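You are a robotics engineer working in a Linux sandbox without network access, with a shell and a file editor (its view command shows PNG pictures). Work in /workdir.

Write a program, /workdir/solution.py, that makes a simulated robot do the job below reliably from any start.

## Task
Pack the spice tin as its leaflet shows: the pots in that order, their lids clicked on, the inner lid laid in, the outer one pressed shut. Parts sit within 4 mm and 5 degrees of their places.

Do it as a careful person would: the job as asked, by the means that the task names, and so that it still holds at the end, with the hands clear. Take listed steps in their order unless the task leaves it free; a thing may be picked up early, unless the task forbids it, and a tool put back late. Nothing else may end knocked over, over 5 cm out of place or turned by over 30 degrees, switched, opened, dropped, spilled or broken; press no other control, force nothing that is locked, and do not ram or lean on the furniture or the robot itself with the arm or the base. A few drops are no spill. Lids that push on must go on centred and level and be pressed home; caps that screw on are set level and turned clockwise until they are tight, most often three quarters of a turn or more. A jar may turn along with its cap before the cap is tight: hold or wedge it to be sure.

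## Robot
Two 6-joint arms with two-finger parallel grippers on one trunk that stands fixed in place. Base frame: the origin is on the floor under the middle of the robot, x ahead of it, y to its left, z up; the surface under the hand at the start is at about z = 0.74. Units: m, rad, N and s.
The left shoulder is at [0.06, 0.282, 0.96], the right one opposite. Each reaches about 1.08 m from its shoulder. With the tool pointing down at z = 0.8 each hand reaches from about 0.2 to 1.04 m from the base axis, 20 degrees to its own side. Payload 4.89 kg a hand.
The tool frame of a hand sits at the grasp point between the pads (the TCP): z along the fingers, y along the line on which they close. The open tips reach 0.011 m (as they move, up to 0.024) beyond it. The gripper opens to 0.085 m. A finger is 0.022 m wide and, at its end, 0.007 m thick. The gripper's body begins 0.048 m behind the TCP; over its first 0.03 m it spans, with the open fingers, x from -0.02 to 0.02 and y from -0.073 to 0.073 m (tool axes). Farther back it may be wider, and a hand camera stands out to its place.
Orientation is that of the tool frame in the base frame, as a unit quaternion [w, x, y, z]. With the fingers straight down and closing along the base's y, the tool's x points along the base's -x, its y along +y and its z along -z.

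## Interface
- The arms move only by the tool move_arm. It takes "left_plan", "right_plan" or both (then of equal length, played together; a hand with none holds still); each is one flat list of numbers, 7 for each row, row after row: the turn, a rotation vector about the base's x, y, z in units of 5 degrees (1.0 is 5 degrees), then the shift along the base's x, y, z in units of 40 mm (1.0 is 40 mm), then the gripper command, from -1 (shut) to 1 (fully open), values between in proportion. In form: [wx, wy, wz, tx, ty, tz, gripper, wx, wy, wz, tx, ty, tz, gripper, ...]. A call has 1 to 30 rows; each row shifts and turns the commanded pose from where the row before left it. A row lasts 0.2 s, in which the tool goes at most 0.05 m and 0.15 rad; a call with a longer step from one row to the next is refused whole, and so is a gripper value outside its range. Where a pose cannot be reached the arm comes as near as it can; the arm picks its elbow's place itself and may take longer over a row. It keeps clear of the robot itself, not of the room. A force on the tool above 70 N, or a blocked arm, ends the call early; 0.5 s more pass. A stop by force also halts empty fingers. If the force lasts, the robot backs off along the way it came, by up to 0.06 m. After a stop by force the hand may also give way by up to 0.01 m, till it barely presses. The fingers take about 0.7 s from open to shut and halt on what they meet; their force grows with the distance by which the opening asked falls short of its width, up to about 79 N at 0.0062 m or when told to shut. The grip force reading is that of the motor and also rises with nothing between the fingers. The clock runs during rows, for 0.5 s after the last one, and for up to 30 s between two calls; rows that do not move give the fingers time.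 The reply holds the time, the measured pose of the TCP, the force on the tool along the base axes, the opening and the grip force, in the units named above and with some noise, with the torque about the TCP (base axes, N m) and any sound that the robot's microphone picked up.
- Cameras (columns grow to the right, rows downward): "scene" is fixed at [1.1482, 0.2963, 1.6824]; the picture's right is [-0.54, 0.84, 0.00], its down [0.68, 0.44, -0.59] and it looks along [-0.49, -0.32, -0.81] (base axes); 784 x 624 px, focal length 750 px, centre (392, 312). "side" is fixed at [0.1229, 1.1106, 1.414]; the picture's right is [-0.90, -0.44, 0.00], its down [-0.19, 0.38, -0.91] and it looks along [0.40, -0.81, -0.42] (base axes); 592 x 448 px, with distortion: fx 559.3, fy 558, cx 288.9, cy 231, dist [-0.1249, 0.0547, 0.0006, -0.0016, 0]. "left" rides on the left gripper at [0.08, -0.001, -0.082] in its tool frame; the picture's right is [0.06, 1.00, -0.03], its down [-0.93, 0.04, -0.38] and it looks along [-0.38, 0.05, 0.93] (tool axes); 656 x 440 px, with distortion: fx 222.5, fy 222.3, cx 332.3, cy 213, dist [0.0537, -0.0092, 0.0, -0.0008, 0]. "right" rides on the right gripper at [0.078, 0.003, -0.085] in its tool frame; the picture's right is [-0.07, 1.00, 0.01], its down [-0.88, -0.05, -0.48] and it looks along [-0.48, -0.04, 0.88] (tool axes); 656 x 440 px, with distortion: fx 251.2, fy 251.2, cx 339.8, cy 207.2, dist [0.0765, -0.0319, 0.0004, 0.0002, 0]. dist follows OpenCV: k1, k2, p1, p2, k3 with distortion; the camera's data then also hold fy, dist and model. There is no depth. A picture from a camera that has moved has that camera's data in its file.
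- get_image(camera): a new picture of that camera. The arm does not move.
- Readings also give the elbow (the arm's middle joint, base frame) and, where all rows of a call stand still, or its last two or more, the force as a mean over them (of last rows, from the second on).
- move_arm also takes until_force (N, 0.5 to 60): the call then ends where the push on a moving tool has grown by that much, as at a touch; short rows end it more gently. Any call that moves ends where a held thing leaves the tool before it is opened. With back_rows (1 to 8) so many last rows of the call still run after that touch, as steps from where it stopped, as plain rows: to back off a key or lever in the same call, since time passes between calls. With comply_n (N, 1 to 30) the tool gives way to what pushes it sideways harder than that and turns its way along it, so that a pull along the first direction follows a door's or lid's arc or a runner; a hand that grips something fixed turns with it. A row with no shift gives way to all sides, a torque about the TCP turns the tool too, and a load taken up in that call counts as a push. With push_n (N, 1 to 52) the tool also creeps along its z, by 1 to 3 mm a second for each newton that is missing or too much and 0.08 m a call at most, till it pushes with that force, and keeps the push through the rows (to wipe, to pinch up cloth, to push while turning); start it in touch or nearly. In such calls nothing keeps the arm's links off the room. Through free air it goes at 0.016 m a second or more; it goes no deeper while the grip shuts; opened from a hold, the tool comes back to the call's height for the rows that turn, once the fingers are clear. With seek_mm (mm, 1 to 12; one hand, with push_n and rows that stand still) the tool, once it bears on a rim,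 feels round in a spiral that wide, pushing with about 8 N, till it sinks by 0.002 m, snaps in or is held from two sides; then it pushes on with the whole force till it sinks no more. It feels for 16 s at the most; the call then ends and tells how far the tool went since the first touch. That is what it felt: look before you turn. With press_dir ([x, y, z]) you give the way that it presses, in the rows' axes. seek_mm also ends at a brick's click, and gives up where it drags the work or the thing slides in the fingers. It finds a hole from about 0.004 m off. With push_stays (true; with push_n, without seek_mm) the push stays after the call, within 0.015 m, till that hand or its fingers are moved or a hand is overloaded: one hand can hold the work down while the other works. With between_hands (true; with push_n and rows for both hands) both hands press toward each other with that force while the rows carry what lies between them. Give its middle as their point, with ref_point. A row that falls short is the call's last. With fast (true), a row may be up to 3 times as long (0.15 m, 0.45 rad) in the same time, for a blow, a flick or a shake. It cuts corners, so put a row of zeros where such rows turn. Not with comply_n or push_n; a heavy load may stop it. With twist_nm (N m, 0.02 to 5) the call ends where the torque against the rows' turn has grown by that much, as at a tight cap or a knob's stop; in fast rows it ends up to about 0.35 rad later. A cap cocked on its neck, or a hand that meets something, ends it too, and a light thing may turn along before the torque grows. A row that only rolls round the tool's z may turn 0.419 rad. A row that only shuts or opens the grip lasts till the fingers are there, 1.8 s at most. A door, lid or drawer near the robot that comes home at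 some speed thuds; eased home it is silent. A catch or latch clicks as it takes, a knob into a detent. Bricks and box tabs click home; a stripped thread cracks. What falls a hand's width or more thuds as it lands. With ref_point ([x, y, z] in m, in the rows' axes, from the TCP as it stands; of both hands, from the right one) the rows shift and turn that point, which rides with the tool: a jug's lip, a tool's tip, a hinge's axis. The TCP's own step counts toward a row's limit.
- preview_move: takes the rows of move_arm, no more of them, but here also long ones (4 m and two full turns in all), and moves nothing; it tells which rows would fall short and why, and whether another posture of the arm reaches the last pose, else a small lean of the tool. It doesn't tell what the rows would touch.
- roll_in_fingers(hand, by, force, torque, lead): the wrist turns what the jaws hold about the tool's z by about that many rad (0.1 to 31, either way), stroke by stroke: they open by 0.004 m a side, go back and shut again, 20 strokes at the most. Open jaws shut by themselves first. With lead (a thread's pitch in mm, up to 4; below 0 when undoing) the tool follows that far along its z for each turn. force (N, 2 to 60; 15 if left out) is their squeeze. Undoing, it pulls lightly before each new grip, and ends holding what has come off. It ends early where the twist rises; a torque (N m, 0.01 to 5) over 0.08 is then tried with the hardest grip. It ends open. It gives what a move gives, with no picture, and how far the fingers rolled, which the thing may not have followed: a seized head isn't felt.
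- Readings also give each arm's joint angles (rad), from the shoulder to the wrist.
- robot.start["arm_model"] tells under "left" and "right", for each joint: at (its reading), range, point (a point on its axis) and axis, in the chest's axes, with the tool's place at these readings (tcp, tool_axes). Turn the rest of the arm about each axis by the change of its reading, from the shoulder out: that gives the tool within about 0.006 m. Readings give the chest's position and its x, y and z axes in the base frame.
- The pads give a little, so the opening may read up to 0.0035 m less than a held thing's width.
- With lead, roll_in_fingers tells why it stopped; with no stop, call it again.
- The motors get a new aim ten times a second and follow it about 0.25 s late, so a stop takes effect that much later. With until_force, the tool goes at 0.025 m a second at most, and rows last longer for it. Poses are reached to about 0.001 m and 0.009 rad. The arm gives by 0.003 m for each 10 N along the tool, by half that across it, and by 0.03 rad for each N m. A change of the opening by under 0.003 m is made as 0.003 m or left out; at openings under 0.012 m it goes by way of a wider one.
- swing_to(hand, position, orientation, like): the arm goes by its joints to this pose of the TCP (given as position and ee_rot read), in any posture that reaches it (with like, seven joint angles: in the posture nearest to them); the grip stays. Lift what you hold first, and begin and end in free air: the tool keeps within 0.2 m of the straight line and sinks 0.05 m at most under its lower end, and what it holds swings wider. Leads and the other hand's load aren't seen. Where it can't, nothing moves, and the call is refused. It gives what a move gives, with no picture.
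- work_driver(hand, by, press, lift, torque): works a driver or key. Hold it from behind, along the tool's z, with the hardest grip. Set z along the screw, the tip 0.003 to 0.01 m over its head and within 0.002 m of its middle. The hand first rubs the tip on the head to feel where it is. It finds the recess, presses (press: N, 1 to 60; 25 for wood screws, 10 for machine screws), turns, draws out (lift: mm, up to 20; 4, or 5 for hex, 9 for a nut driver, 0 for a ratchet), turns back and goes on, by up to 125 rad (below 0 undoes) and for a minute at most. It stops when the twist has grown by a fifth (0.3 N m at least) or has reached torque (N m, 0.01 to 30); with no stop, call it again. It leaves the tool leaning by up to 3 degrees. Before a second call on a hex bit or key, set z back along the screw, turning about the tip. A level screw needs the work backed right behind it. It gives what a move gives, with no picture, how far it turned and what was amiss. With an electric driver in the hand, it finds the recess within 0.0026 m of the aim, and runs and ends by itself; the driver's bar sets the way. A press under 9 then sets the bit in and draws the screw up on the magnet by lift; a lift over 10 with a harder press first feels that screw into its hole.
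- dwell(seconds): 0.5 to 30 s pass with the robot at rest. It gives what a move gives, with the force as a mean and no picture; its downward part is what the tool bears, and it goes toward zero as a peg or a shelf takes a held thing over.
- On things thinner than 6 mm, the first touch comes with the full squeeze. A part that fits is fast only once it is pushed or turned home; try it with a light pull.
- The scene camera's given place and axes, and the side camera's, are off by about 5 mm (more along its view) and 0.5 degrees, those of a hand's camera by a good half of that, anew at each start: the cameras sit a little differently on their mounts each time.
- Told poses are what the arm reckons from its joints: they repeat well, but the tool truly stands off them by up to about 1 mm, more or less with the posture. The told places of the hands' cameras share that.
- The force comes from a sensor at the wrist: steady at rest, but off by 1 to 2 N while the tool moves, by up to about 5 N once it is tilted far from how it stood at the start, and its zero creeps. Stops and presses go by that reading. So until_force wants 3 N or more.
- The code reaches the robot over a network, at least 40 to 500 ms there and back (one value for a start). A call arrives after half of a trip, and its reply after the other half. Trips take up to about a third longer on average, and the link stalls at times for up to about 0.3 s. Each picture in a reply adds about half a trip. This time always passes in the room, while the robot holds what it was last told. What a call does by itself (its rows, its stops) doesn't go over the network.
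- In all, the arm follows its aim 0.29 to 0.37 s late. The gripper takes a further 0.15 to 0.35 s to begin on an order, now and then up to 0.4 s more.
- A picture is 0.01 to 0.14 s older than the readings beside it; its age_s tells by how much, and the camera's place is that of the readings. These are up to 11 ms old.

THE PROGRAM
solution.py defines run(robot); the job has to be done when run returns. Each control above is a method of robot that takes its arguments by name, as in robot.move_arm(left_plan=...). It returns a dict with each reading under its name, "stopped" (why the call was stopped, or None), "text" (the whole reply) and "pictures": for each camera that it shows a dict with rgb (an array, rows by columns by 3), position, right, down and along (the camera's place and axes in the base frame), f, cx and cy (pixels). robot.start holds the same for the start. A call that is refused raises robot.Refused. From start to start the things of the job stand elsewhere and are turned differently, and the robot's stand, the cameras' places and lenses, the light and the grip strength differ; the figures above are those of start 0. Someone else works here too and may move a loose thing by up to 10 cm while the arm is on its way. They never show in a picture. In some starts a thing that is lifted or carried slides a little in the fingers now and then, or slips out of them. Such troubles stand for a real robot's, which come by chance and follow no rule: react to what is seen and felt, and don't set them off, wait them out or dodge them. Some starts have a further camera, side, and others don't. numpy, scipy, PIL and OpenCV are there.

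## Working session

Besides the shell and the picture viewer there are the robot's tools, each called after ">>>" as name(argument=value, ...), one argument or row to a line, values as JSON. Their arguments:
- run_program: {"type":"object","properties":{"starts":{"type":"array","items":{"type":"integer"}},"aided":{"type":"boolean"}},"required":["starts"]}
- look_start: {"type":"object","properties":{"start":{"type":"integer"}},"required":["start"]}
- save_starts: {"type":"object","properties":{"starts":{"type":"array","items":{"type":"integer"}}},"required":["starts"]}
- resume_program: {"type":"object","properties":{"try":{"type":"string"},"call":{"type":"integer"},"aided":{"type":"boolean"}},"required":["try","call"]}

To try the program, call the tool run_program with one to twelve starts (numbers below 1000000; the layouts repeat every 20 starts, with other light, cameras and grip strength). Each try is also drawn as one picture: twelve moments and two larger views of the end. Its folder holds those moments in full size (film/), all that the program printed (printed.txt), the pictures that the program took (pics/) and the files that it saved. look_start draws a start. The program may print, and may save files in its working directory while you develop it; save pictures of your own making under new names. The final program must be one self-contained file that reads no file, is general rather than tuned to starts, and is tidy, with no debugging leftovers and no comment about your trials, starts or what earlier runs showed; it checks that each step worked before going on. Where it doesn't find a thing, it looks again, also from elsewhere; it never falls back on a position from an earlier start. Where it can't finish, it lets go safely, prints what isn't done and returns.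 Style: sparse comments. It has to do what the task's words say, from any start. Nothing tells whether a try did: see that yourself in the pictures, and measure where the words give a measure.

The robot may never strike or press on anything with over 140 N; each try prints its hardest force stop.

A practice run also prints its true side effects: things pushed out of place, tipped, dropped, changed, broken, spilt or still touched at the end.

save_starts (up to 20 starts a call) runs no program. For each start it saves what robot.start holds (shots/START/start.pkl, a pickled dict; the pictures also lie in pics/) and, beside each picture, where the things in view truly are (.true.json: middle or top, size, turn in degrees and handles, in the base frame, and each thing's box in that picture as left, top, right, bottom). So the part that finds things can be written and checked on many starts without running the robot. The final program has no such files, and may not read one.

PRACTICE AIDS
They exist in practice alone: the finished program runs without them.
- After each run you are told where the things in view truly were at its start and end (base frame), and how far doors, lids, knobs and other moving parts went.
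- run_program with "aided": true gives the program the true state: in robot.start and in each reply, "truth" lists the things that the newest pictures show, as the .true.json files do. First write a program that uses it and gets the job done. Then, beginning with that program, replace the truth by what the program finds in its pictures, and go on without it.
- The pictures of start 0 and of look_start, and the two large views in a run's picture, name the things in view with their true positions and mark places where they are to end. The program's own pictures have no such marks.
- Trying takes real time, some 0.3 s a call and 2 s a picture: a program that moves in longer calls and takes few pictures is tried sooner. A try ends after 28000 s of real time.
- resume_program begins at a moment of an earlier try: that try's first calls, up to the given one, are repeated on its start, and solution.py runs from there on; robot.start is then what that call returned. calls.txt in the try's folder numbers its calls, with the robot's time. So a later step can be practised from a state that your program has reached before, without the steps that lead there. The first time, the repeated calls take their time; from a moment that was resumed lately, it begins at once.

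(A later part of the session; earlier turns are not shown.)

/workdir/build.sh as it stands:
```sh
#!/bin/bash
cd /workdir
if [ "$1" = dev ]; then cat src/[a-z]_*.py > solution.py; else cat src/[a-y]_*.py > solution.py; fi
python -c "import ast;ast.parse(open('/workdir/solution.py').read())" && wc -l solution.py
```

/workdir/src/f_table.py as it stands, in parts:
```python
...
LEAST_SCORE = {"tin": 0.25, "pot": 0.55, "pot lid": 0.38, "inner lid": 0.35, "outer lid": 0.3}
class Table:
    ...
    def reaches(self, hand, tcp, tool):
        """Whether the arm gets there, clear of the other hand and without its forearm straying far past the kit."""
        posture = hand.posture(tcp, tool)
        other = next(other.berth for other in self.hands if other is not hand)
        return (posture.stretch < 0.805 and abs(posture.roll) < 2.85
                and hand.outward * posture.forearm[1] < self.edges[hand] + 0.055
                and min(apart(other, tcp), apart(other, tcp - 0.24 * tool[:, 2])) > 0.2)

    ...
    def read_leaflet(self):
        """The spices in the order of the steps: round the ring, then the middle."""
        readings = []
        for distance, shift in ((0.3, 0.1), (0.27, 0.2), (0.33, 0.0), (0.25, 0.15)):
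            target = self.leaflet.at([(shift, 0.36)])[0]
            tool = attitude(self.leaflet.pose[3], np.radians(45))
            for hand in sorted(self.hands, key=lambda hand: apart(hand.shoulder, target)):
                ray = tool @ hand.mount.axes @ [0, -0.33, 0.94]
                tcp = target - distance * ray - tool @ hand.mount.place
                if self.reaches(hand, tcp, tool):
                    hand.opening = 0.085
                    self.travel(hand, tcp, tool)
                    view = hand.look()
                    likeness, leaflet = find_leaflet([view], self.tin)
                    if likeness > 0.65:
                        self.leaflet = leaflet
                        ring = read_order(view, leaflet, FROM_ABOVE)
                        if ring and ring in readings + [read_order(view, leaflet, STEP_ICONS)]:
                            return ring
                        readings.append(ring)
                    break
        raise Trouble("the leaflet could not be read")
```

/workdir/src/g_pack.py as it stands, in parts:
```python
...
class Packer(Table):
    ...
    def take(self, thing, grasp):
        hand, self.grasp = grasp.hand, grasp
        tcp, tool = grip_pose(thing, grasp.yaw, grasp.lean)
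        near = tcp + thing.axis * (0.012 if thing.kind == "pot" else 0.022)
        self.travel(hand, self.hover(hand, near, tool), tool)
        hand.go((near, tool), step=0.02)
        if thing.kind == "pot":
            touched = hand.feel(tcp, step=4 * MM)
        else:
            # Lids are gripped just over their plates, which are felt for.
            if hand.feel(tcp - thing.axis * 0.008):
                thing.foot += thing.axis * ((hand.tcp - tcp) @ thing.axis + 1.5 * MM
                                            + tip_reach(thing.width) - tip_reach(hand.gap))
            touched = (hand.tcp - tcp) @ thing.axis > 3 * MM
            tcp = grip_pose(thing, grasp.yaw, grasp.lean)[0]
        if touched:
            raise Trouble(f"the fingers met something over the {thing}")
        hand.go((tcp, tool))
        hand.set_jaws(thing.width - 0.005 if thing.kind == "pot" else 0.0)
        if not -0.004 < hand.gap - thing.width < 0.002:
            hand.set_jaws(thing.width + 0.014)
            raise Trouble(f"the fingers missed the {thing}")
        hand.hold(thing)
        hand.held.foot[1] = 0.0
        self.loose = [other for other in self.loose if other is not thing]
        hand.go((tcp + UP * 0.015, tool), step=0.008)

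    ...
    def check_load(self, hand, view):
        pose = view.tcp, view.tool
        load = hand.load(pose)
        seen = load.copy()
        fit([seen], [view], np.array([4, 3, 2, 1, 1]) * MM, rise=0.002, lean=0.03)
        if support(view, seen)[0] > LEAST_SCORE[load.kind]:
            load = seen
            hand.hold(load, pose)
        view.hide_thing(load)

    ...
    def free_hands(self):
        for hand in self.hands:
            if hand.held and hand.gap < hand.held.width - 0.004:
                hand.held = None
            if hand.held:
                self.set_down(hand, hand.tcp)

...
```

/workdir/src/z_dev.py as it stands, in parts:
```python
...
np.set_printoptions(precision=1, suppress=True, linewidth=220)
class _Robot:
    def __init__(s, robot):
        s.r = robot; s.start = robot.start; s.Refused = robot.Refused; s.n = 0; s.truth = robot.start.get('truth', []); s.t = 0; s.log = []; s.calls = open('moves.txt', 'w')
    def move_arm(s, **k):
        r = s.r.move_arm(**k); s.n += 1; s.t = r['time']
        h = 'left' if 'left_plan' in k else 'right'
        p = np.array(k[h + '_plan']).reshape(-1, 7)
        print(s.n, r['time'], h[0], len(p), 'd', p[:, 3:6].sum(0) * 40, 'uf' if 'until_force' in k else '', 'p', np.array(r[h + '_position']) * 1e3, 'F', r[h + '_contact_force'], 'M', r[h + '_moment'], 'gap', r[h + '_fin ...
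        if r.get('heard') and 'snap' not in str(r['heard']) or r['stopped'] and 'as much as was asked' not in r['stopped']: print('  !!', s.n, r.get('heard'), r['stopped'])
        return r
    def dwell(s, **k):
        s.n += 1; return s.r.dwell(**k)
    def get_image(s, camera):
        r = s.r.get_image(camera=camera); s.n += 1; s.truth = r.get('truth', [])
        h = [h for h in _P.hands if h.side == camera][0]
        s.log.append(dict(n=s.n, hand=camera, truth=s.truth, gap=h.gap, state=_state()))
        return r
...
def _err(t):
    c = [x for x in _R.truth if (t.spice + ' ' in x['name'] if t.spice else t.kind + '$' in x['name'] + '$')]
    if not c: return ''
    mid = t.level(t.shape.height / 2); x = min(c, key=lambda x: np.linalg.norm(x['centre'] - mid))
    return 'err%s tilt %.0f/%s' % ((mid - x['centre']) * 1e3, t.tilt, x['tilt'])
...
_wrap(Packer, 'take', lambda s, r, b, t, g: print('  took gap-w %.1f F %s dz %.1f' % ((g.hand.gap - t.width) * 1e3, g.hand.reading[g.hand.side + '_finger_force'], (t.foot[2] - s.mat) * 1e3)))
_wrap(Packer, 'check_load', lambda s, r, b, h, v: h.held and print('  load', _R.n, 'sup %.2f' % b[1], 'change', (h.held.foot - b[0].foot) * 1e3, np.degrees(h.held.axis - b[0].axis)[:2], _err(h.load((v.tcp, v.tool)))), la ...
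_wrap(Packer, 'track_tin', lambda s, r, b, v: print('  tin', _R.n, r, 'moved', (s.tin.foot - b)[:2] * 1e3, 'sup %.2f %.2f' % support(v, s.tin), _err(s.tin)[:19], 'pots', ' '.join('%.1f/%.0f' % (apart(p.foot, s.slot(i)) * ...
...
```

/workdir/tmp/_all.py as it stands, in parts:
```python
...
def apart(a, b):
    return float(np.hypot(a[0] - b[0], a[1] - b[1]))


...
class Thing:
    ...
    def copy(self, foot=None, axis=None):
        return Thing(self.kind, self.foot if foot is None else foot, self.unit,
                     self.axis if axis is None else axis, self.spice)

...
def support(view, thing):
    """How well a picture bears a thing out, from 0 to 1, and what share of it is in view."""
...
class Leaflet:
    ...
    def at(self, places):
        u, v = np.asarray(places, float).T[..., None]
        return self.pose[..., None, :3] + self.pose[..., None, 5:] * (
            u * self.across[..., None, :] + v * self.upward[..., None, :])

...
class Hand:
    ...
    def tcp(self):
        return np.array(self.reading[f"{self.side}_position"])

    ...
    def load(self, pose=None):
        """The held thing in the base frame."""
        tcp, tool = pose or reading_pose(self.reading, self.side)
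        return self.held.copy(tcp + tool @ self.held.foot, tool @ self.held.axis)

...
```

View /workdir/tmp/a.png

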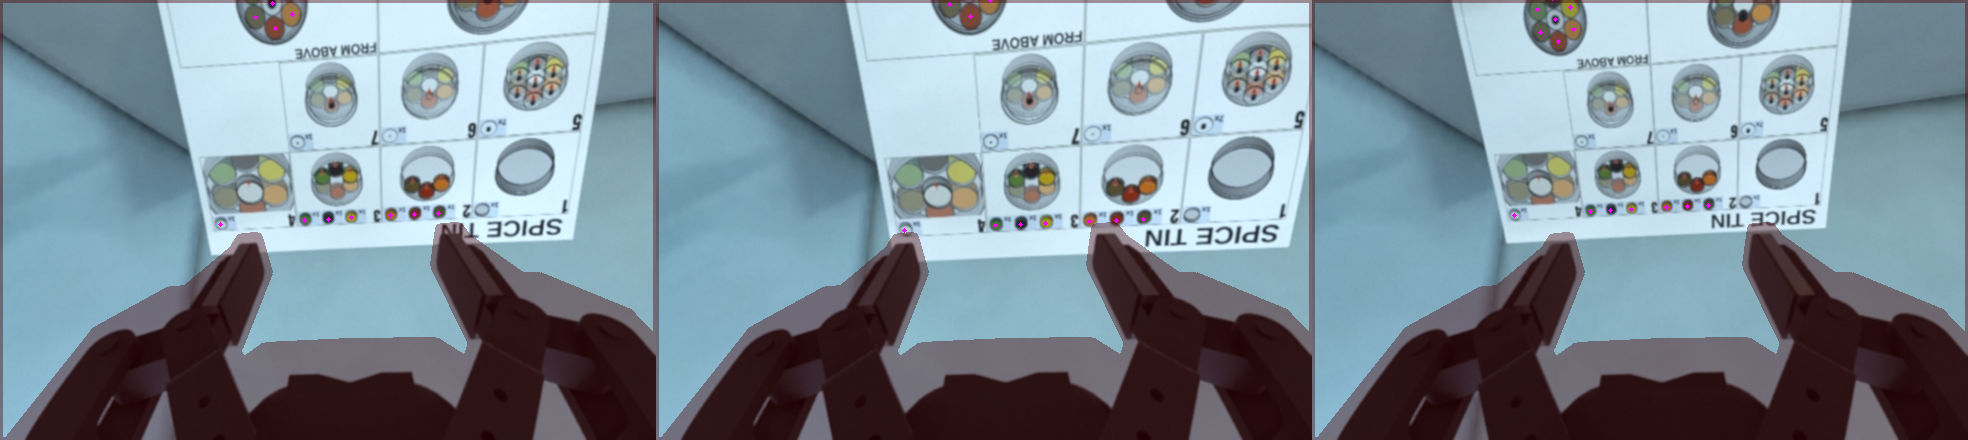

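```bash
cd /workdir && python - <<'E'
s=open('/workdir/src/f_table.py').read()
s=s.replace("""for distance, shift in ((0.3, 0.1), (0.27, 0.2), (0.33, 0.0), (0.25, 0.15)):
            target = self.leaflet.at([(shift, 0.36)])[0]""","""for distance, place in ((0.34, (0.12, 0.3)), (0.3, (0.2, 0.15)), (0.36, (0.0, 0.3)), (0.27, (0.1, 0.15))):
            target = self.leaflet.at([place])[0]""")
s=s.replace("""                and min(apart(other, tcp)""","""                and hand.outward * (tcp[1] - other[1]) > 0.03
                and min(apart(other, tcp)""")
open('/workdir/src/f_table.py','w').write(s)
s=open('/workdir/src/g_pack.py').read()
s=s.replace("thing.width - 0.005 if thing.kind","thing.width - 0.015 if thing.kind").replace("if not -0.004 < hand.gap - thing.width < 0.002","if not -0.008 < hand.gap - thing.width < 0.002").replace("hand.gap < hand.held.width - 0.004","hand.gap < hand.held.width - 0.01")
s=s.replace("""        if support(view, seen)[0] > LEAST_SCORE[load.kind]:
""","""        if support(view, seen)[0] > max(LEAST_SCORE[load.kind], support(view, load)[0] + 0.2 * (load.kind == "pot lid")):
""")
open('/workdir/src/g_pack.py','w').write(s)
s=open('/workdir/src/z_dev.py').read()
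s=s.replace("class _Robot:","""import builtins as _b
_F = open('dev.txt', 'w')
def print(*a, **k):
    if 'file' in k: return _b.print(*a, **k)
    _b.print(*a, file=_F, flush=True)
    if not str(a[0]).startswith(('  ', '==')): _b.print(' '.join(map(str, a))[:110] if 'Traceback' not in str(a[0]) else a[0][-600:])
class _Robot:""")
s=s.replace("_err(h.load((v.tcp, v.tool)))), lambda s, h, v: (h.held.copy(), support(v, h.load((v.tcp, v.tool)))[0]))","'before', b[2], 'after', _err(h.load((v.tcp, v.tool)))), lambda s, h, v: (h.held.copy(), support(v, h.load((v.tcp, v.tool)))[0], _err(h.load((v.tcp, v.tool)))))")
open('/workdir/src/z_dev.py','w').write(s)
E
./build.sh dev
```

```text
1280 solution.py
```

>>> run_program(
  starts=[0,2,3,5,8,10],
  aided=true,
)

```text
start 0: the program ran to its end; ended at 839 s after 459 calls; force stops 0; side effects: none; picture: runs/011_start0/film.png
truly, at the start (base frame, m): round steel spice tin middle [0.737, 0.034, 0.783], turned 80.0 degrees; orange lentil pot middle [0.58, 0.061, 0.766], turned 93.0 degrees; red chilli pot middle [0.589, -0.101, 0.766], turned 93.0 degrees; brown cumin pot middle [0.729, -0.122, 0.766], turned 93.0 degrees; green cardamom pot middle [0.546, -0.046, 0.766], turned -140.0 degrees; black mustard pot middle [0.562, 0.144, 0.766], turned 76.0 degrees; yellow turmeric pot middle [0.809, 0.166, 0.766], turned -51.0 degrees; white salt pot middle [0.723, 0.195, 0.766], turned 137.0 degrees; clear inner lid middle [0.725, 0.325, 0.757], turned -1.0 degrees; clear pot lid middle [0.806, -0.118, 0.759], turned 1.0 degrees; clear pot lid middle [0.555, 0.238, 0.759], turned 150.0 degrees; clear pot lid middle [0.607, -0.187, 0.759], turned 18.0 degrees; clear pot lid middle [0.553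, 0.301, 0.759], turned -48.0 degrees; clear pot lid middle [0.578, -0.273, 0.759], turned 1.0 degrees; clear pot lid middle [0.544, 0.363, 0.759], turned -101.0 degrees; clear pot lid middle [0.611, -0.355, 0.759], turned -169.0 degrees
truly, at the end (base frame, m): round steel spice tin middle [0.74, 0.034, 0.783], turned 80.0 degrees; orange lentil pot middle [0.765, 0.082, 0.77], turned -175.0 degrees; red chilli pot middle [0.794, 0.039, 0.77], turned 112.0 degrees; brown cumin pot middle [0.773, -0.009, 0.77], turned 11.0 degrees; green cardamom pot middle [0.72, -0.016, 0.77], turned 138.0 degrees; black mustard pot middle [0.69, 0.028, 0.77], turned -87.0 degrees; yellow turmeric pot middle [0.713, 0.077, 0.77], turned 53.0 degrees; white salt pot middle [0.743, 0.034, 0.77], turned 138.0 degrees; clear inner lid middle [0.74, 0.034, 0.81], turned -19.0 degrees; clear pot lid middle [0.773, -0.009, 0.791], turned -64.0 degrees; clear pot lid middle [0.765, 0.082, 0.791], turned -163.0 degrees; clear pot lid middle [0.794, 0.039, 0.791], turned 25.0 degrees; clear pot lid middle [0.713, 0.077, 0.791], turned 58.0 degrees; clear pot lid middle [0.69, 0.028, 0.791], turned -166.0 degrees; clear pot lid middle [0.743, 0.034, 0.791], turned 156.0 degrees; clear pot lid middle [0.72, -0.016, 0.791], turned -91.0 degrees
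packing pot 7: the fingers missed the white pot
clicking the lid onto pot 6: the pot lid does not snap on
The tin is packed and shut.
cpu 27 calls 459 time 838.5

start 2: the program ran to its end; ended at 634 s after 359 calls; force stops 0; side effects: none; picture: runs/011_start2/film.png
truly, at the start (base frame, m): round steel spice tin middle [0.697, -0.14, 0.791], turned 89.0 degrees; yellow turmeric pot middle [0.524, -0.07, 0.773], turned 133.0 degrees; green cardamom pot middle [0.466, 0.027, 0.769], turned -102.0 degrees; black mustard pot middle [0.501, -0.239, 0.773], turned 86.0 degrees; red chilli pot middle [0.652, 0.024, 0.773], turned -142.0 degrees; brown cumin pot middle [0.741, 0.03, 0.773], turned 51.0 degrees; orange lentil pot middle [0.629, -0.281, 0.773], turned 9.0 degrees; white salt pot middle [0.447, -0.147, 0.763], turned 177.0 degrees; clear inner lid middle [0.695, 0.18, 0.764], turned 1.0 degrees; clear pot lid middle [0.737, -0.272, 0.766], turned 98.0 degrees; clear pot lid middle [0.542, 0.123, 0.766], turned -147.0 degrees; clear pot lid middle [0.523, -0.304, 0.766], turned 102.0 degrees; clear pot lid middle [0.547, 0.189, 0.766], turned -59.0 degrees; clear pot lid middle [0.506, -0.387, 0.766], turned -144.0 degrees; clear pot lid middle [0.525, 0.29, 0.766], turned 53.0 degrees; clear pot lid middle [0.49, -0.462, 0.766], turned 115.0 degrees
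truly, at the end (base frame, m): round steel spice tin middle [0.698, -0.14, 0.791], turned 89.0 degrees; yellow turmeric pot middle [0.725, -0.092, 0.777], turned 166.0 degrees; green cardamom pot middle [0.753, -0.138, 0.777], turned -168.0 degrees; black mustard pot middle [0.726, -0.187, 0.777], turned 25.0 degrees; red chilli pot middle [0.672, -0.187, 0.777], turned 70.0 degrees; brown cumin pot middle [0.645, -0.14, 0.777], turned 23.0 degrees; orange lentil pot middle [0.67, -0.094, 0.777], turned 115.0 degrees; white salt pot middle [0.699, -0.14, 0.777], turned 178.0 degrees; clear inner lid middle [0.695, 0.18, 0.764], turned 1.0 degrees; clear pot lid middle [0.726, -0.187, 0.798], turned 83.0 degrees; clear pot lid middle [0.725, -0.092, 0.798], turned -85.0 degrees; clear pot lid middle [0.753, -0.138, 0.798], turned 119.0 degrees; clear pot lid middle [0.67, -0.094, 0.798], turned 107.0 degrees; clear pot lid middle [0.645, -0.14, 0.798], turned 22.0 degrees; clear pot lid middle [0.525, 0.29, 0.766], turned 53.0 degrees; clear pot lid middle [0.672, -0.187, 0.798], turned 41.0 degrees
finding the kit and reading the leaflet: not all the pots were found
packing pot 2: the fingers missed the green pot
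clicking the lid onto pot 7: there is no way to bring the pot lid to its place
clicking the lid onto pot 7: there is no way to bring the pot lid to its place
clicking the lid onto pot 7: there is no way to bring the pot lid to its place
clicking the lid onto pot 7: there is no way to bring the pot lid to its place
Not done: clicking the lid onto pot 7; laying the inner lid in; pressing the outer lid shut
cpu 38 calls 359 time 634.1

start 3: the program ran to its end; ended at 713 s after 411 calls; force stops 0; side effects: none; picture: runs/011_start3/film.png
truly, at the start (base frame, m): round steel spice tin middle [0.724, -0.083, 0.785], turned 86.0 degrees; green cardamom pot middle [0.667, 0.043, 0.767], turned 46.0 degrees; brown cumin pot middle [0.591, -0.196, 0.767], turned -161.0 degrees; black mustard pot middle [0.693, -0.232, 0.767], turned 72.0 degrees; yellow turmeric pot middle [0.542, 0.025, 0.767], turned 151.0 degrees; red chilli pot middle [0.756, 0.073, 0.767], turned -14.0 degrees; orange lentil pot middle [0.532, -0.042, 0.767], turned -12.0 degrees; white salt pot middle [0.489, -0.155, 0.764], turned 95.0 degrees; clear inner lid middle [0.727, 0.197, 0.758], turned 147.0 degrees; clear pot lid middle [0.783, -0.241, 0.76], turned 166.0 degrees; clear pot lid middle [0.555, 0.12, 0.76], turned -68.0 degrees; clear pot lid middle [0.564, -0.286, 0.76], turned 122.0 degrees; clear pot lid middle [0.535, 0.201, 0.76], turned 106.0 degrees; clear pot lid middle [0.535, -0.37, 0.76], turned -114.0 degrees; clear pot lid middle [0.532, 0.273, 0.76], turned 104.0 degrees; clear pot lid middle [0.519, -0.466, 0.76], turned -10.0 degrees
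truly, at the end (base frame, m): round steel spice tin middle [0.726, -0.083, 0.785], turned 86.0 degrees; green cardamom pot middle [0.755, -0.034, 0.771], turned 73.0 degrees; brown cumin pot middle [0.783, -0.082, 0.771], turned -175.0 degrees; black mustard pot middle [0.755, -0.132, 0.771], turned -33.0 degrees; yellow turmeric pot middle [0.701, -0.13, 0.771], turned 1.0 degrees; red chilli pot middle [0.671, -0.08, 0.771], turned 135.0 degrees; orange lentil pot middle [0.699, -0.033, 0.771], turned 65.0 degrees; white salt pot middle [0.728, -0.083, 0.771], turned 93.0 degrees; clear inner lid middle [0.726, -0.083, 0.813], turned 117.0 degrees; clear pot lid middle [0.755, -0.132, 0.793], turned 107.0 degrees; clear pot lid middle [0.783, -0.082, 0.793], turned -52.0 degrees; clear pot lid middle [0.671, -0.08, 0.793], turned -75.0 degrees; clear pot lid middle [0.755, -0.034, 0.793], turned -179.0 degrees; clear pot lid middle [0.701, -0.13, 0.793], turned 156.0 degrees; clear pot lid middle [0.699, -0.033, 0.793], turned -63.0 degrees; clear pot lid middle [0.728, -0.083, 0.793], turned 35.0 degrees
packing pot 3: the fingers missed the green pot
The tin is packed and shut.
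cpu 26 calls 411 time 712.6

start 5: the program ran to its end; ended at 720 s after 405 calls; force stops 0; side effects: none; picture: runs/011_start5/film.png
truly, at the start (base frame, m): round steel spice tin middle [0.681, -0.03, 0.779], turned 102.0 degrees; brown cumin pot middle [0.649, 0.116, 0.759], turned 59.0 degrees; yellow turmeric pot middle [0.517, -0.071, 0.759], turned -122.0 degrees; orange lentil pot middle [0.653, -0.188, 0.759], turned 41.0 degrees; red chilli pot middle [0.732, 0.107, 0.759], turned -28.0 degrees; black mustard pot middle [0.5, -0.143, 0.759], turned 148.0 degrees; green cardamom pot middle [0.544, 0.094, 0.759], turned 70.0 degrees; white salt pot middle [0.54, 0.014, 0.759], turned -168.0 degrees; clear inner lid middle [0.702, 0.252, 0.748], turned 100.0 degrees; clear pot lid middle [0.728, -0.178, 0.751], turned -172.0 degrees; clear pot lid middle [0.525, 0.172, 0.751], turned -2.0 degrees; clear pot lid middle [0.517, -0.212, 0.751], turned 67.0 degrees; clear pot lid middle [0.531, 0.255, 0.751], turned -93.0 degrees; clear pot lid middle [0.489, -0.322, 0.751], turned -177.0 degrees; clear pot lid middle [0.553, 0.324, 0.751], turned 87.0 degrees; clear pot lid middle [0.488, -0.396, 0.751], turned -72.0 degrees
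truly, at the end (base frame, m): round steel spice tin middle [0.683, -0.03, 0.779], turned 101.0 degrees; brown cumin pot middle [0.714, 0.026, 0.763], turned 167.0 degrees; yellow turmeric pot middle [0.747, -0.03, 0.763], turned -165.0 degrees; orange lentil pot middle [0.716, -0.083, 0.763], turned -64.0 degrees; red chilli pot middle [0.652, -0.083, 0.763], turned -57.0 degrees; black mustard pot middle [0.621, -0.032, 0.763], turned -43.0 degrees; green cardamom pot middle [0.654, 0.022, 0.763], turned -124.0 degrees; white salt pot middle [0.686, -0.031, 0.763], turned -165.0 degrees; clear inner lid middle [0.684, -0.03, 0.809], turned 69.0 degrees; clear pot lid middle [0.716, -0.083, 0.787], turned 159.0 degrees; clear pot lid middle [0.747, -0.03, 0.787], turned 14.0 degrees; clear pot lid middle [0.621, -0.032, 0.787], turned -125.0 degrees; clear pot lid middle [0.714, 0.026, 0.787], turned -30.0 degrees; clear pot lid middle [0.652, -0.083, 0.787], turned 65.0 degrees; clear pot lid middle [0.654, 0.022, 0.787], turned 134.0 degrees; clear pot lid middle [0.686, -0.031, 0.787], turned 3.0 degrees
The tin is packed and shut.
cpu 25 calls 405 time 719.7

start 8: the program ran to its end; ended at 674 s after 402 calls; force stops 0; side effects: none; picture: runs/011_start8/film.png
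truly, at the start (base frame, m): round steel spice tin middle [0.848, -0.082, 0.779], turned 102.0 degrees; orange lentil pot middle [0.804, 0.067, 0.761], turned -159.0 degrees; black mustard pot middle [0.641, -0.079, 0.761], turned 120.0 degrees; red chilli pot middle [0.675, 0.078, 0.761], turned 1.0 degrees; brown cumin pot middle [0.894, 0.086, 0.761], turned 13.0 degrees; yellow turmeric pot middle [0.66, 0.003, 0.761], turned -160.0 degrees; green cardamom pot middle [0.642, -0.152, 0.761], turned -18.0 degrees; white salt pot middle [0.76, -0.243, 0.761], turned 168.0 degrees; clear inner lid middle [0.881, 0.26, 0.752], turned 9.0 degrees; clear pot lid middle [0.859, -0.245, 0.754], turned 58.0 degrees; clear pot lid middle [0.69, 0.157, 0.754], turned -65.0 degrees; clear pot lid middle [0.622, -0.265, 0.754], turned 72.0 degrees; clear pot lid middle [0.702, 0.223, 0.754], turned -93.0 degrees; clear pot lid middle [0.608, -0.342, 0.754], turned -117.0 degrees; clear pot lid middle [0.693, 0.305, 0.754], turned 72.0 degrees; clear pot lid middle [0.601, -0.429, 0.754], turned -5.0 degrees
truly, at the end (base frame, m): round steel spice tin middle [0.85, -0.082, 0.779], turned 102.0 degrees; orange lentil pot middle [0.878, -0.033, 0.765], turned -162.0 degrees; black mustard pot middle [0.905, -0.083, 0.765], turned 75.0 degrees; red chilli pot middle [0.877, -0.13, 0.765], turned -90.0 degrees; brown cumin pot middle [0.82, -0.13, 0.765], turned -124.0 degrees; yellow turmeric pot middle [0.794, -0.081, 0.765], turned -175.0 degrees; green cardamom pot middle [0.822, -0.035, 0.765], turned 87.0 degrees; white salt pot middle [0.851, -0.082, 0.765], turned -179.0 degrees; clear inner lid middle [0.85, -0.083, 0.807], turned -21.0 degrees; clear pot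 lid middle [0.877, -0.13, 0.787], turned -2.0 degrees; clear pot lid middle [0.905, -0.083, 0.787], turned -80.0 degrees; clear pot lid middle [0.794, -0.081, 0.787], turned -125.0 degrees; clear pot lid middle [0.878, -0.033, 0.787], turned -94.0 degrees; clear pot lid middle [0.82, -0.13, 0.787], turned 138.0 degrees; clear pot lid middle [0.822, -0.035, 0.787], turned -109.0 degrees; clear pot lid middle [0.851, -0.082, 0.787], turned 40.0 degrees
packing pot 5: the fingers missed the yellow pot
The tin is packed and shut.
cpu 25 calls 402 time 673.5

start 10: the program ran to its end; ended at 116 s after 59 calls; force stops 0; side effects: none; picture: runs/011_start10/film.png
truly, at the start (base frame, m): round steel spice tin middle [0.857, 0.074, 0.794], turned 88.0 degrees; black mustard pot middle [0.777, 0.206, 0.775], turned -158.0 degrees; red chilli pot middle [0.665, 0.074, 0.775], turned 37.0 degrees; orange lentil pot middle [0.71, -0.084, 0.775], turned 86.0 degrees; green cardamom pot middle [0.699, 0.005, 0.775], turned -63.0 degrees; yellow turmeric pot middle [0.679, 0.148, 0.775], turned -16.0 degrees; brown cumin pot middle [0.83, -0.126, 0.775], turned -173.0 degrees; white salt pot middle [0.862, 0.234, 0.775], turned 0.0 degrees; clear inner lid middle [0.823, 0.383, 0.766], turned 116.0 degrees; clear pot lid middle [0.927, -0.11, 0.768], turned 120.0 degrees; clear pot lid middle [0.634, 0.24, 0.768], turned 116.0 degrees; clear pot lid middle [0.683, -0.159, 0.768], turned -76.0 degrees; clear pot lid middle [0.653, 0.311, 0.768], turned -57.0 degrees; clear pot lid middle [0.725, -0.256, 0.768], turned -155.0 degrees; clear pot lid middle [0.647, 0.398, 0.768], turned 27.0 degrees; clear pot lid middle [0.712, -0.342, 0.768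], turned -149.0 degrees
truly, at the end (base frame, m): round steel spice tin middle [0.857, 0.074, 0.794], turned 88.0 degrees; black mustard pot middle [0.777, 0.206, 0.775], turned -158.0 degrees; red chilli pot middle [0.665, 0.074, 0.775], turned 37.0 degrees; orange lentil pot middle [0.71, -0.084, 0.775], turned 86.0 degrees; green cardamom pot middle [0.699, 0.005, 0.775], turned -63.0 degrees; yellow turmeric pot middle [0.679, 0.148, 0.775], turned -16.0 degrees; brown cumin pot middle [0.83, -0.126, 0.775], turned -173.0 degrees; white salt pot middle [0.862, 0.234, 0.775], turned 0.0 degrees; clear inner lid middle [0.823, 0.383, 0.766], turned 116.0 degrees; clear pot lid middle [0.927, -0.11, 0.768], turned 120.0 degrees; clear pot lid middle [0.634, 0.24, 0.768], turned 116.0 degrees; clear pot lid middle [0.683, -0.159, 0.768], turned -76.0 degrees; clear pot lid middle [0.653, 0.311, 0.768], turned -57.0 degrees; clear pot lid middle [0.725, -0.256, 0.768], turned -155.0 degrees; clear pot lid middle [0.647, 0.398, 0.768], turned 27.0 degrees; clear pot lid middle [0.712, -0.342, 0.768], turned -149.0 degrees
finding the kit and reading the leaflet: not all the pots were found
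finding the kit and reading the leaflet: not all the pots were found
finding the kit and reading the leaflet: not all the pots were found
finding the kit and reading the leaflet: not all the pots were found
Not done: finding the kit and reading the leaflet; packing pot 1; packing pot 2; packing pot 3; packing pot 4;
cpu 28 calls 59 time 115.8
```

```bash
cd /workdir && ls && cat build.sh && wc -l src/*.py && cat src/a_geometry.py src/b_fit.py
```

```text
build.sh
pics
runs
shots
solution.py
src
start0
tmp
#!/bin/bash
cd /workdir
if [ "$1" = dev ]; then cat src/[a-z]_*.py > solution.py; else cat src/[a-y]_*.py > solution.py; fi
python -c "import ast;ast.parse(open('/workdir/solution.py').read())" && wc -l solution.py
  213 src/a_geometry.py
   98 src/b_fit.py
   79 src/c_find.py
   74 src/d_leaflet.py
  118 src/e_hand.py
  255 src/f_table.py
  375 src/g_pack.py
   68 src/z_dev.py
 1280 total
"""Packs the spice tin as its leaflet shows, guided by the two hand cameras and by touch."""
from collections import namedtuple
from functools import lru_cache, partial

import cv2
import numpy as np
from scipy import ndimage
from scipy.optimize import linear_sum_assignment, minimize
from scipy.spatial import ConvexHull
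from scipy.spatial.transform import Rotation

MM = 0.001
UP = np.array([0.0, 0.0, 1.0])
DOWN = np.diag([-1.0, 1.0, -1.0])


class Trouble(Exception):
    """A step has not worked out."""


def turn(vector):
    return Rotation.from_rotvec(vector).as_matrix()


def heading(angle):
    angle = np.asarray(angle, float)
    return np.stack([np.cos(angle), np.sin(angle), np.zeros_like(angle)], -1)


def apart(a, b):
    return float(np.hypot(a[0] - b[0], a[1] - b[1]))


def at_height(point, z):
    return np.array([point[0], point[1], z])


def wrap(angle):
    return (angle + np.pi) % (2 * np.pi) - np.pi


# ---------------------------------------------------------------- the kit

# The kit's proportions in mm, heights from a part's foot. Its scale is measured at each start.
# A circle shows as a bright "line", or as the outline of a "dark" or "light" cylinder from low to high.
Circle = namedtuple("Circle", "shows radius high low width contrast", defaults=(0.0, 1.3, 0.12))
Shape = namedtuple("Shape", "radius body height grip_width circles")
SHAPES = {
    "tin": Shape(86.0, 67.7, 67.7, 0.0, [Circle("light", 86.0, 67.1, 67.1), Circle("line", 85.0, 67.1),
                                         Circle("line", 82.1, 53.0, width=3.6)]),
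    "pot": Shape(26.0, 33.4, 33.4, 52.0, [Circle("line", 25.2, 33.0)]),
    "pot lid": Shape(25.2, 8.3, 19.5, 13.2, [Circle("dark", 6.4, 19.6, 8.3), Circle("light", 25.0, 7.7, 6.4, contrast=0.06)]),
    "inner lid": Shape(82.2, 3.0, 15.4, 19.5, [Circle("line", 80.0, 3.1, width=4.4), Circle("light", 9.6, 15.6, 3.2)]),
    "outer lid": Shape(87.0, 14.8, 31.0, 23.0, [Circle("line", 80.2, 15.0, width=13.0), Circle("dark", 11.1, 30.8, 14.8)]),
}
TIN_FLOOR, TIN_BORE, TIN_LEDGE, TIN_MOUTH = 4.0, 80.0, 53.0, 83.5


class Thing:
    """A part of the kit: the middle of its foot and the way its axis points."""

    def __init__(self, kind, foot, unit, axis=UP, spice=None):
        self.kind, self.shape, self.unit, self.spice = kind, SHAPES[kind], unit, spice
        self.foot, self.axis = np.array(foot, float), np.array(axis, float)
        self.score = 1.0

    def __str__(self):
        return f"{self.spice} pot" if self.spice else self.kind

    def copy(self, foot=None, axis=None):
        return Thing(self.kind, self.foot if foot is None else foot, self.unit,
                     self.axis if axis is None else axis, self.spice)

    @property
    def radius(self):
        return self.shape.radius * self.unit

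    @property
    def width(self):
        return self.shape.grip_width * self.unit

    @property
    def top(self):
        return self.level(self.shape.height)

    @property
    def tilt(self):
        return np.degrees(np.arccos(np.clip(self.axis[2], -1, 1)))

    @property
    def frame(self):
        hinge = np.cross(UP, self.axis)
        return turn(hinge / max(np.linalg.norm(hinge), 1e-9) * np.radians(self.tilt))

    def level(self, height):
        return self.foot + self.axis * height * self.unit

    def distance(self, points):
        """How far points keep from the space under this thing's upper faces."""
        out = np.hypot(*(points[:, :2] - self.level(self.shape.body / 2)[:2]).T)
        slant = self.radius * np.sin(np.radians(self.tilt))
        high = points[:, 2] - self.foot[2] - slant
        shape, unit = self.shape, self.unit
        if self.kind == "tin":
            rings = [(TIN_MOUTH, shape.radius, shape.height), (TIN_BORE, shape.radius, TIN_LEDGE)]
        else:
            rings = [(-1e3, shape.radius, shape.body), (-1e3, shape.grip_width / 2, shape.height)]
        return np.min([np.max([inner * unit - out, out - outer * unit, high - top * unit], 0)
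                       for inner, outer, top in rings], 0)


# ---------------------------------------------------------------- the gripper

def tip_reach(gap):
    """How far the fingertips stand beyond the TCP; they swing on links of 57.5 mm."""
    return np.sqrt(0.0575 ** 2 - (gap / 2 - 0.0057) ** 2) - 0.033


def gripper_solids(gap):
    """Corners of the convex pieces of the gripper, in the tool's frame."""
    y, z = gap / 2 / MM, tip_reach(gap) / MM
    pieces = [[(11, y, z), (11, y + 7.5, z), (11, y + 7.5, z - 38), (11, y, z - 38)],
              [(8, y, z - 3), (8, y + 9, z - 3), (9, y + 21, z - 38), (9, y, z - 38)],
              [(19, y + 1, z - 39), (19, y + 14, z - 39), (14, y + 32, z - 48), (14, 62 + y / 4, -62 - y / 2),
               (19, 38, -95), (19, 7, -80)],
              [(20, 0, -48), (20, 20, -48), (34, 32, -72), (38, 32, -130), (38, 0, -130), (38, 0, -72)]]
    return [np.vstack([np.array(piece) * [face, side, 1] for face in (1, -1)]) * MM
            for piece in pieces for side in (1, -1)]


@lru_cache(maxsize=None)
def gripper_points(gap, camera):
    """Points spread over the gripper and its camera, in the tool's frame."""
    box = np.array(camera) + 0.022 * np.array([(x, y, z) for x in (-1, 1) for y in (-1.2, 1.2) for z in (-1, 0.8)])
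    points = []
    for corners in gripper_solids(gap) + [box]:
        a, b = np.triu_indices(len(corners), 1)
        points += [corners] + [corners[a] + share * (corners[b] - corners[a]) for share in (0.25, 0.5, 0.75)]
    return np.vstack(points)


# ---------------------------------------------------------------- pictures

def camera_pose(picture):
    left, _, right = np.linalg.svd(np.array([picture["right"], picture["down"], picture["along"]], float).T)
    return np.array(picture["position"], float), left @ right


class Mount:
    """Where a hand's camera is said to sit on the tool, and the correction found for that."""

    def __init__(self, picture, tcp, tool):
        place, axes = camera_pose(picture)
        self.place, self.axes = tool.T @ (place - tcp), tool.T @ axes
        self.error, self.calibrated = np.zeros(6), False


class View:
    """A hand camera's picture, with the parts that the hand itself hides masked off."""

    def __init__(self, picture, mount, gap):
        self.mount, self.told = mount, camera_pose(picture)
        self.tool = self.told[1] @ mount.axes.T
        self.tcp = self.told[0] - self.tool @ mount.place
        self.focal = np.array([picture["f"], picture.get("fy", picture["f"])], float)
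        self.centre = np.array([picture["cx"], picture["cy"]], float) - 0.5
        self.lens = np.array(picture.get("dist", np.zeros(5)), float)
        self.rgb = cv2.GaussianBlur(np.asarray(picture["rgb"], np.float32), (0, 0), 0.6)
        self.correct()
        self.clear = np.zeros(self.rgb.shape[:2], np.uint8)
        self.clear[3:-3, 3:-3] = 1
        for corners in gripper_solids(gap):
            self.hide(corners @ self.tool.T + self.tcp, 5 if mount.calibrated else 11)

    def correct(self):
        self.place = self.told[0] + self.told[1] @ self.mount.error[:3]
        self.axes = self.told[1] @ turn(self.mount.error[3:])

    def hide(self, points, margin):
        outline = cv2.convexHull(self.project(points).round().astype(np.int32))
        cv2.fillConvexPoly(self.clear, outline, 0)
        cv2.polylines(self.clear, [outline], True, 0, 2 * margin)

    def hide_thing(self, thing):
        """Masks off what cannot be seen through: a whole pot, or a big lid's rim."""
        out = heading(np.linspace(0, 2 * np.pi, 37)) @ thing.frame.T
        rim = thing.shape.circles[0]
        inner = (rim.radius - rim.width / 2) * thing.unit if rim.radius > 50 else 0.0
        for i in range(36):
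            self.hide(np.vstack([thing.level(height) + out[i:i + 2] * radius for height in (0, thing.shape.body)
                                 for radius in (inner, thing.radius)]), 2)

    def project(self, points):
        local = (points - self.place) @ self.axes
        x, y = np.moveaxis(local[..., :2] / np.maximum(local[..., 2:], 1e-3), -1, 0)
        k1, k2, p1, p2, k3 = self.lens
        r = x * x + y * y
        inside, r = r < 3.5, np.minimum(r, 3.5)
        gain = 1 + r * (k1 + r * (k2 + r * k3))
        return np.stack([x * gain + inside * (2 * p1 * x * y + p2 * (r + 2 * x * x)),
                         y * gain + inside * (2 * p2 * x * y + p1 * (r + 2 * y * y))], -1) * self.focal + self.centre

    def pixels(self, where):
        """The colours at these pixels, and whether they are in plain view."""
        flat = where.reshape(-1, where.shape[-2], 2).astype(np.float32)
        colours = cv2.remap(self.rgb, flat, None, cv2.INTER_LINEAR, borderMode=cv2.BORDER_REPLICATE)
        seen = cv2.remap(self.clear, flat, None, cv2.INTER_NEAREST) > 0
        return colours.reshape(where.shape[:-1] + (3,)), seen.reshape(where.shape[:-1])

    def sample(self, points):
        return self.pixels(self.project(points))




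# ---------------------------------------------------------------- measuring

Trace = namedtuple("Trace", "points normals found strength share")


def brightness(colours):
    return np.log(0.25 * colours[..., 0] + 0.15 * colours[..., 1] + 0.6 * colours[..., 2] + 25)


def darkness(colours):
    """High on the black knobs, low on the green mat and on all that is bright."""
    return -np.log(colours.max(-1) + 25) - np.log((colours[..., 1] + 25) / (colours[..., 0] + colours[..., 2] + 50))


def trace(view, thing, circle, reach):
    """Seeks a circle in a picture, across its expected outline by up to reach (m)."""
    radius, unit = circle.radius * thing.unit, thing.unit
    out = heading(np.linspace(0, 2 * np.pi, int(np.clip(3 * circle.radius, 36, 150)), endpoint=False)) @ thing.frame.T
    near = (out @ (view.place - thing.foot) > radius) & (circle.shows != "line")
    points = thing.foot + out * radius + np.where(near, circle.low, circle.high)[:, None] * unit * thing.axis
    pixels = view.project(points)
    normals = (view.project(points + np.cross(thing.axis, out) * MM) - pixels)[:, ::-1] * [1, -1]
    normals /= np.linalg.norm(normals, axis=1, keepdims=True) + 1e-9
    per_mm = np.sum((view.project(points + out * MM) - pixels) * normals, 1)
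    normals, per_mm = normals * np.sign(per_mm)[:, None], np.clip(np.abs(per_mm), 0.2, 4.0)[:, None]
    span = np.maximum(per_mm * reach / MM, 1.6)
    steps = np.linspace(-1, 1, 2 * int(2.5 * np.median(span)) + 3)

    def across(shift):
        return view.pixels(pixels[:, None] + normals[:, None] * (span * steps + shift)[..., None])

    half = circle.width * unit / MM * per_mm / 2 if circle.shows == "line" else 0.0
    (inside, seen_in), (outside, seen_out) = across(-half - 1.0), across(half + 1.0)
    seen = (seen_in & seen_out).all(1)
    if circle.shows == "line":
        edge = np.maximum(half - 1.0, 0.0)
        response = (brightness(across(-edge)[0]) + brightness(across(edge)[0])
                    - brightness(inside) - brightness(outside)) / 2
    elif circle.shows == "light":
        response = brightness(inside) - brightness(outside)
    else:
        response = darkness(inside) - darkness(outside)
    response = ndimage.gaussian_filter1d(np.tanh(response / 0.4) * 0.4 * seen[:, None], 1.0, axis=0, mode="wrap")
    best, rows = np.argmax(response[:, 1:-1] * (1 - 0.3 * steps[1:-1] ** 2), 1) + 1, np.arange(len(out))
    before, peak, after = response[rows, best - 1], response[rows, best], response[rows, best + 1]
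    offset = steps[best] + (steps[1] - steps[0]) * np.clip((after - before) / (2 * (2 * peak - before - after) + 1e-9), -1, 1)
    strength = np.where(peak >= np.maximum(before, after), np.clip(peak / circle.contrast, 0, 1), 0.0)
    found = pixels + normals * span * offset[:, None]
    return Trace(points[seen], normals[seen], found[seen], strength[seen], seen.mean())


def fit(things, views, reaches=(4 * MM, 2 * MM, 1 * MM), rise=0.0, lean=0.0, scale=0.0, mounts=()):
    """Moves things till their circles match the views.

    rise (m), lean (rad) and scale (share) tell how far those are in doubt; the mounts given are corrected too.
    """
    doubt = np.array([0.02, 0.02, rise, lean, lean] * len(things) + [scale]
                     + [0.003, 0.003, 0.003, 0.006, 0.006, 0.006] * len(mounts))
    shared, moved = 5 * len(things), np.zeros(len(doubt))
    for reach in reaches:
        rows, misses, strengths = [], [], []
        for i, thing in enumerate(things):
            for view, circle in [(view, circle) for view in views for circle in thing.shape.circles]:
                points, normals, found, strength, _ = trace(view, thing, circle, reach)
                if len(points) < 8:
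                    continue
                pixels = view.project(points)
                slope = np.stack([np.sum((view.project(points + step) - pixels) * normals, 1)
                                  for step in np.eye(3) * 1e-5], 1) / 1e-5
                row = np.zeros((len(points), len(doubt)))
                row[:, 5 * i:5 * i + 5] = np.hstack([slope, np.cross(points - thing.top, slope)[:, :2]])
                row[:, shared] = np.sum(slope * (points - thing.foot), 1)
                if view.mount in mounts:
                    j = shared + 1 + 6 * mounts.index(view.mount)
                    row[:, j:j + 6] = -np.hstack([slope @ view.axes, np.cross(points - view.place, slope) @ view.axes])
                rows.append(row * doubt)
                misses.append(np.sum((found - pixels) * normals, 1))
                strengths.append(strength)
        if not rows:
            return
        rows, misses, strengths = np.vstack(rows), np.concatenate(misses), np.concatenate(strengths)
        step = np.zeros(len(doubt))
        for width in np.geomspace(reach / MM, 0.4, 5):
            weights = strengths ** 2 / (1 + ((misses - rows @ step) / width) ** 2)
            step = np.linalg.solve(rows.T * weights @ rows + np.eye(len(doubt)), rows.T * weights @ misses - moved)
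        moved += step
        step = step * doubt
        for thing, change in zip(things, step[:shared].reshape(-1, 5)):
            top = thing.top + change[:3]
            thing.axis = turn([*change[3:], 0]) @ thing.axis
            thing.foot = thing.foot + top - thing.top
            thing.unit *= 1 + step[shared]
        for mount, change in zip(mounts, step[shared + 1:].reshape(-1, 6)):
            mount.error = mount.error + change
        for view in views:
            view.correct()
```

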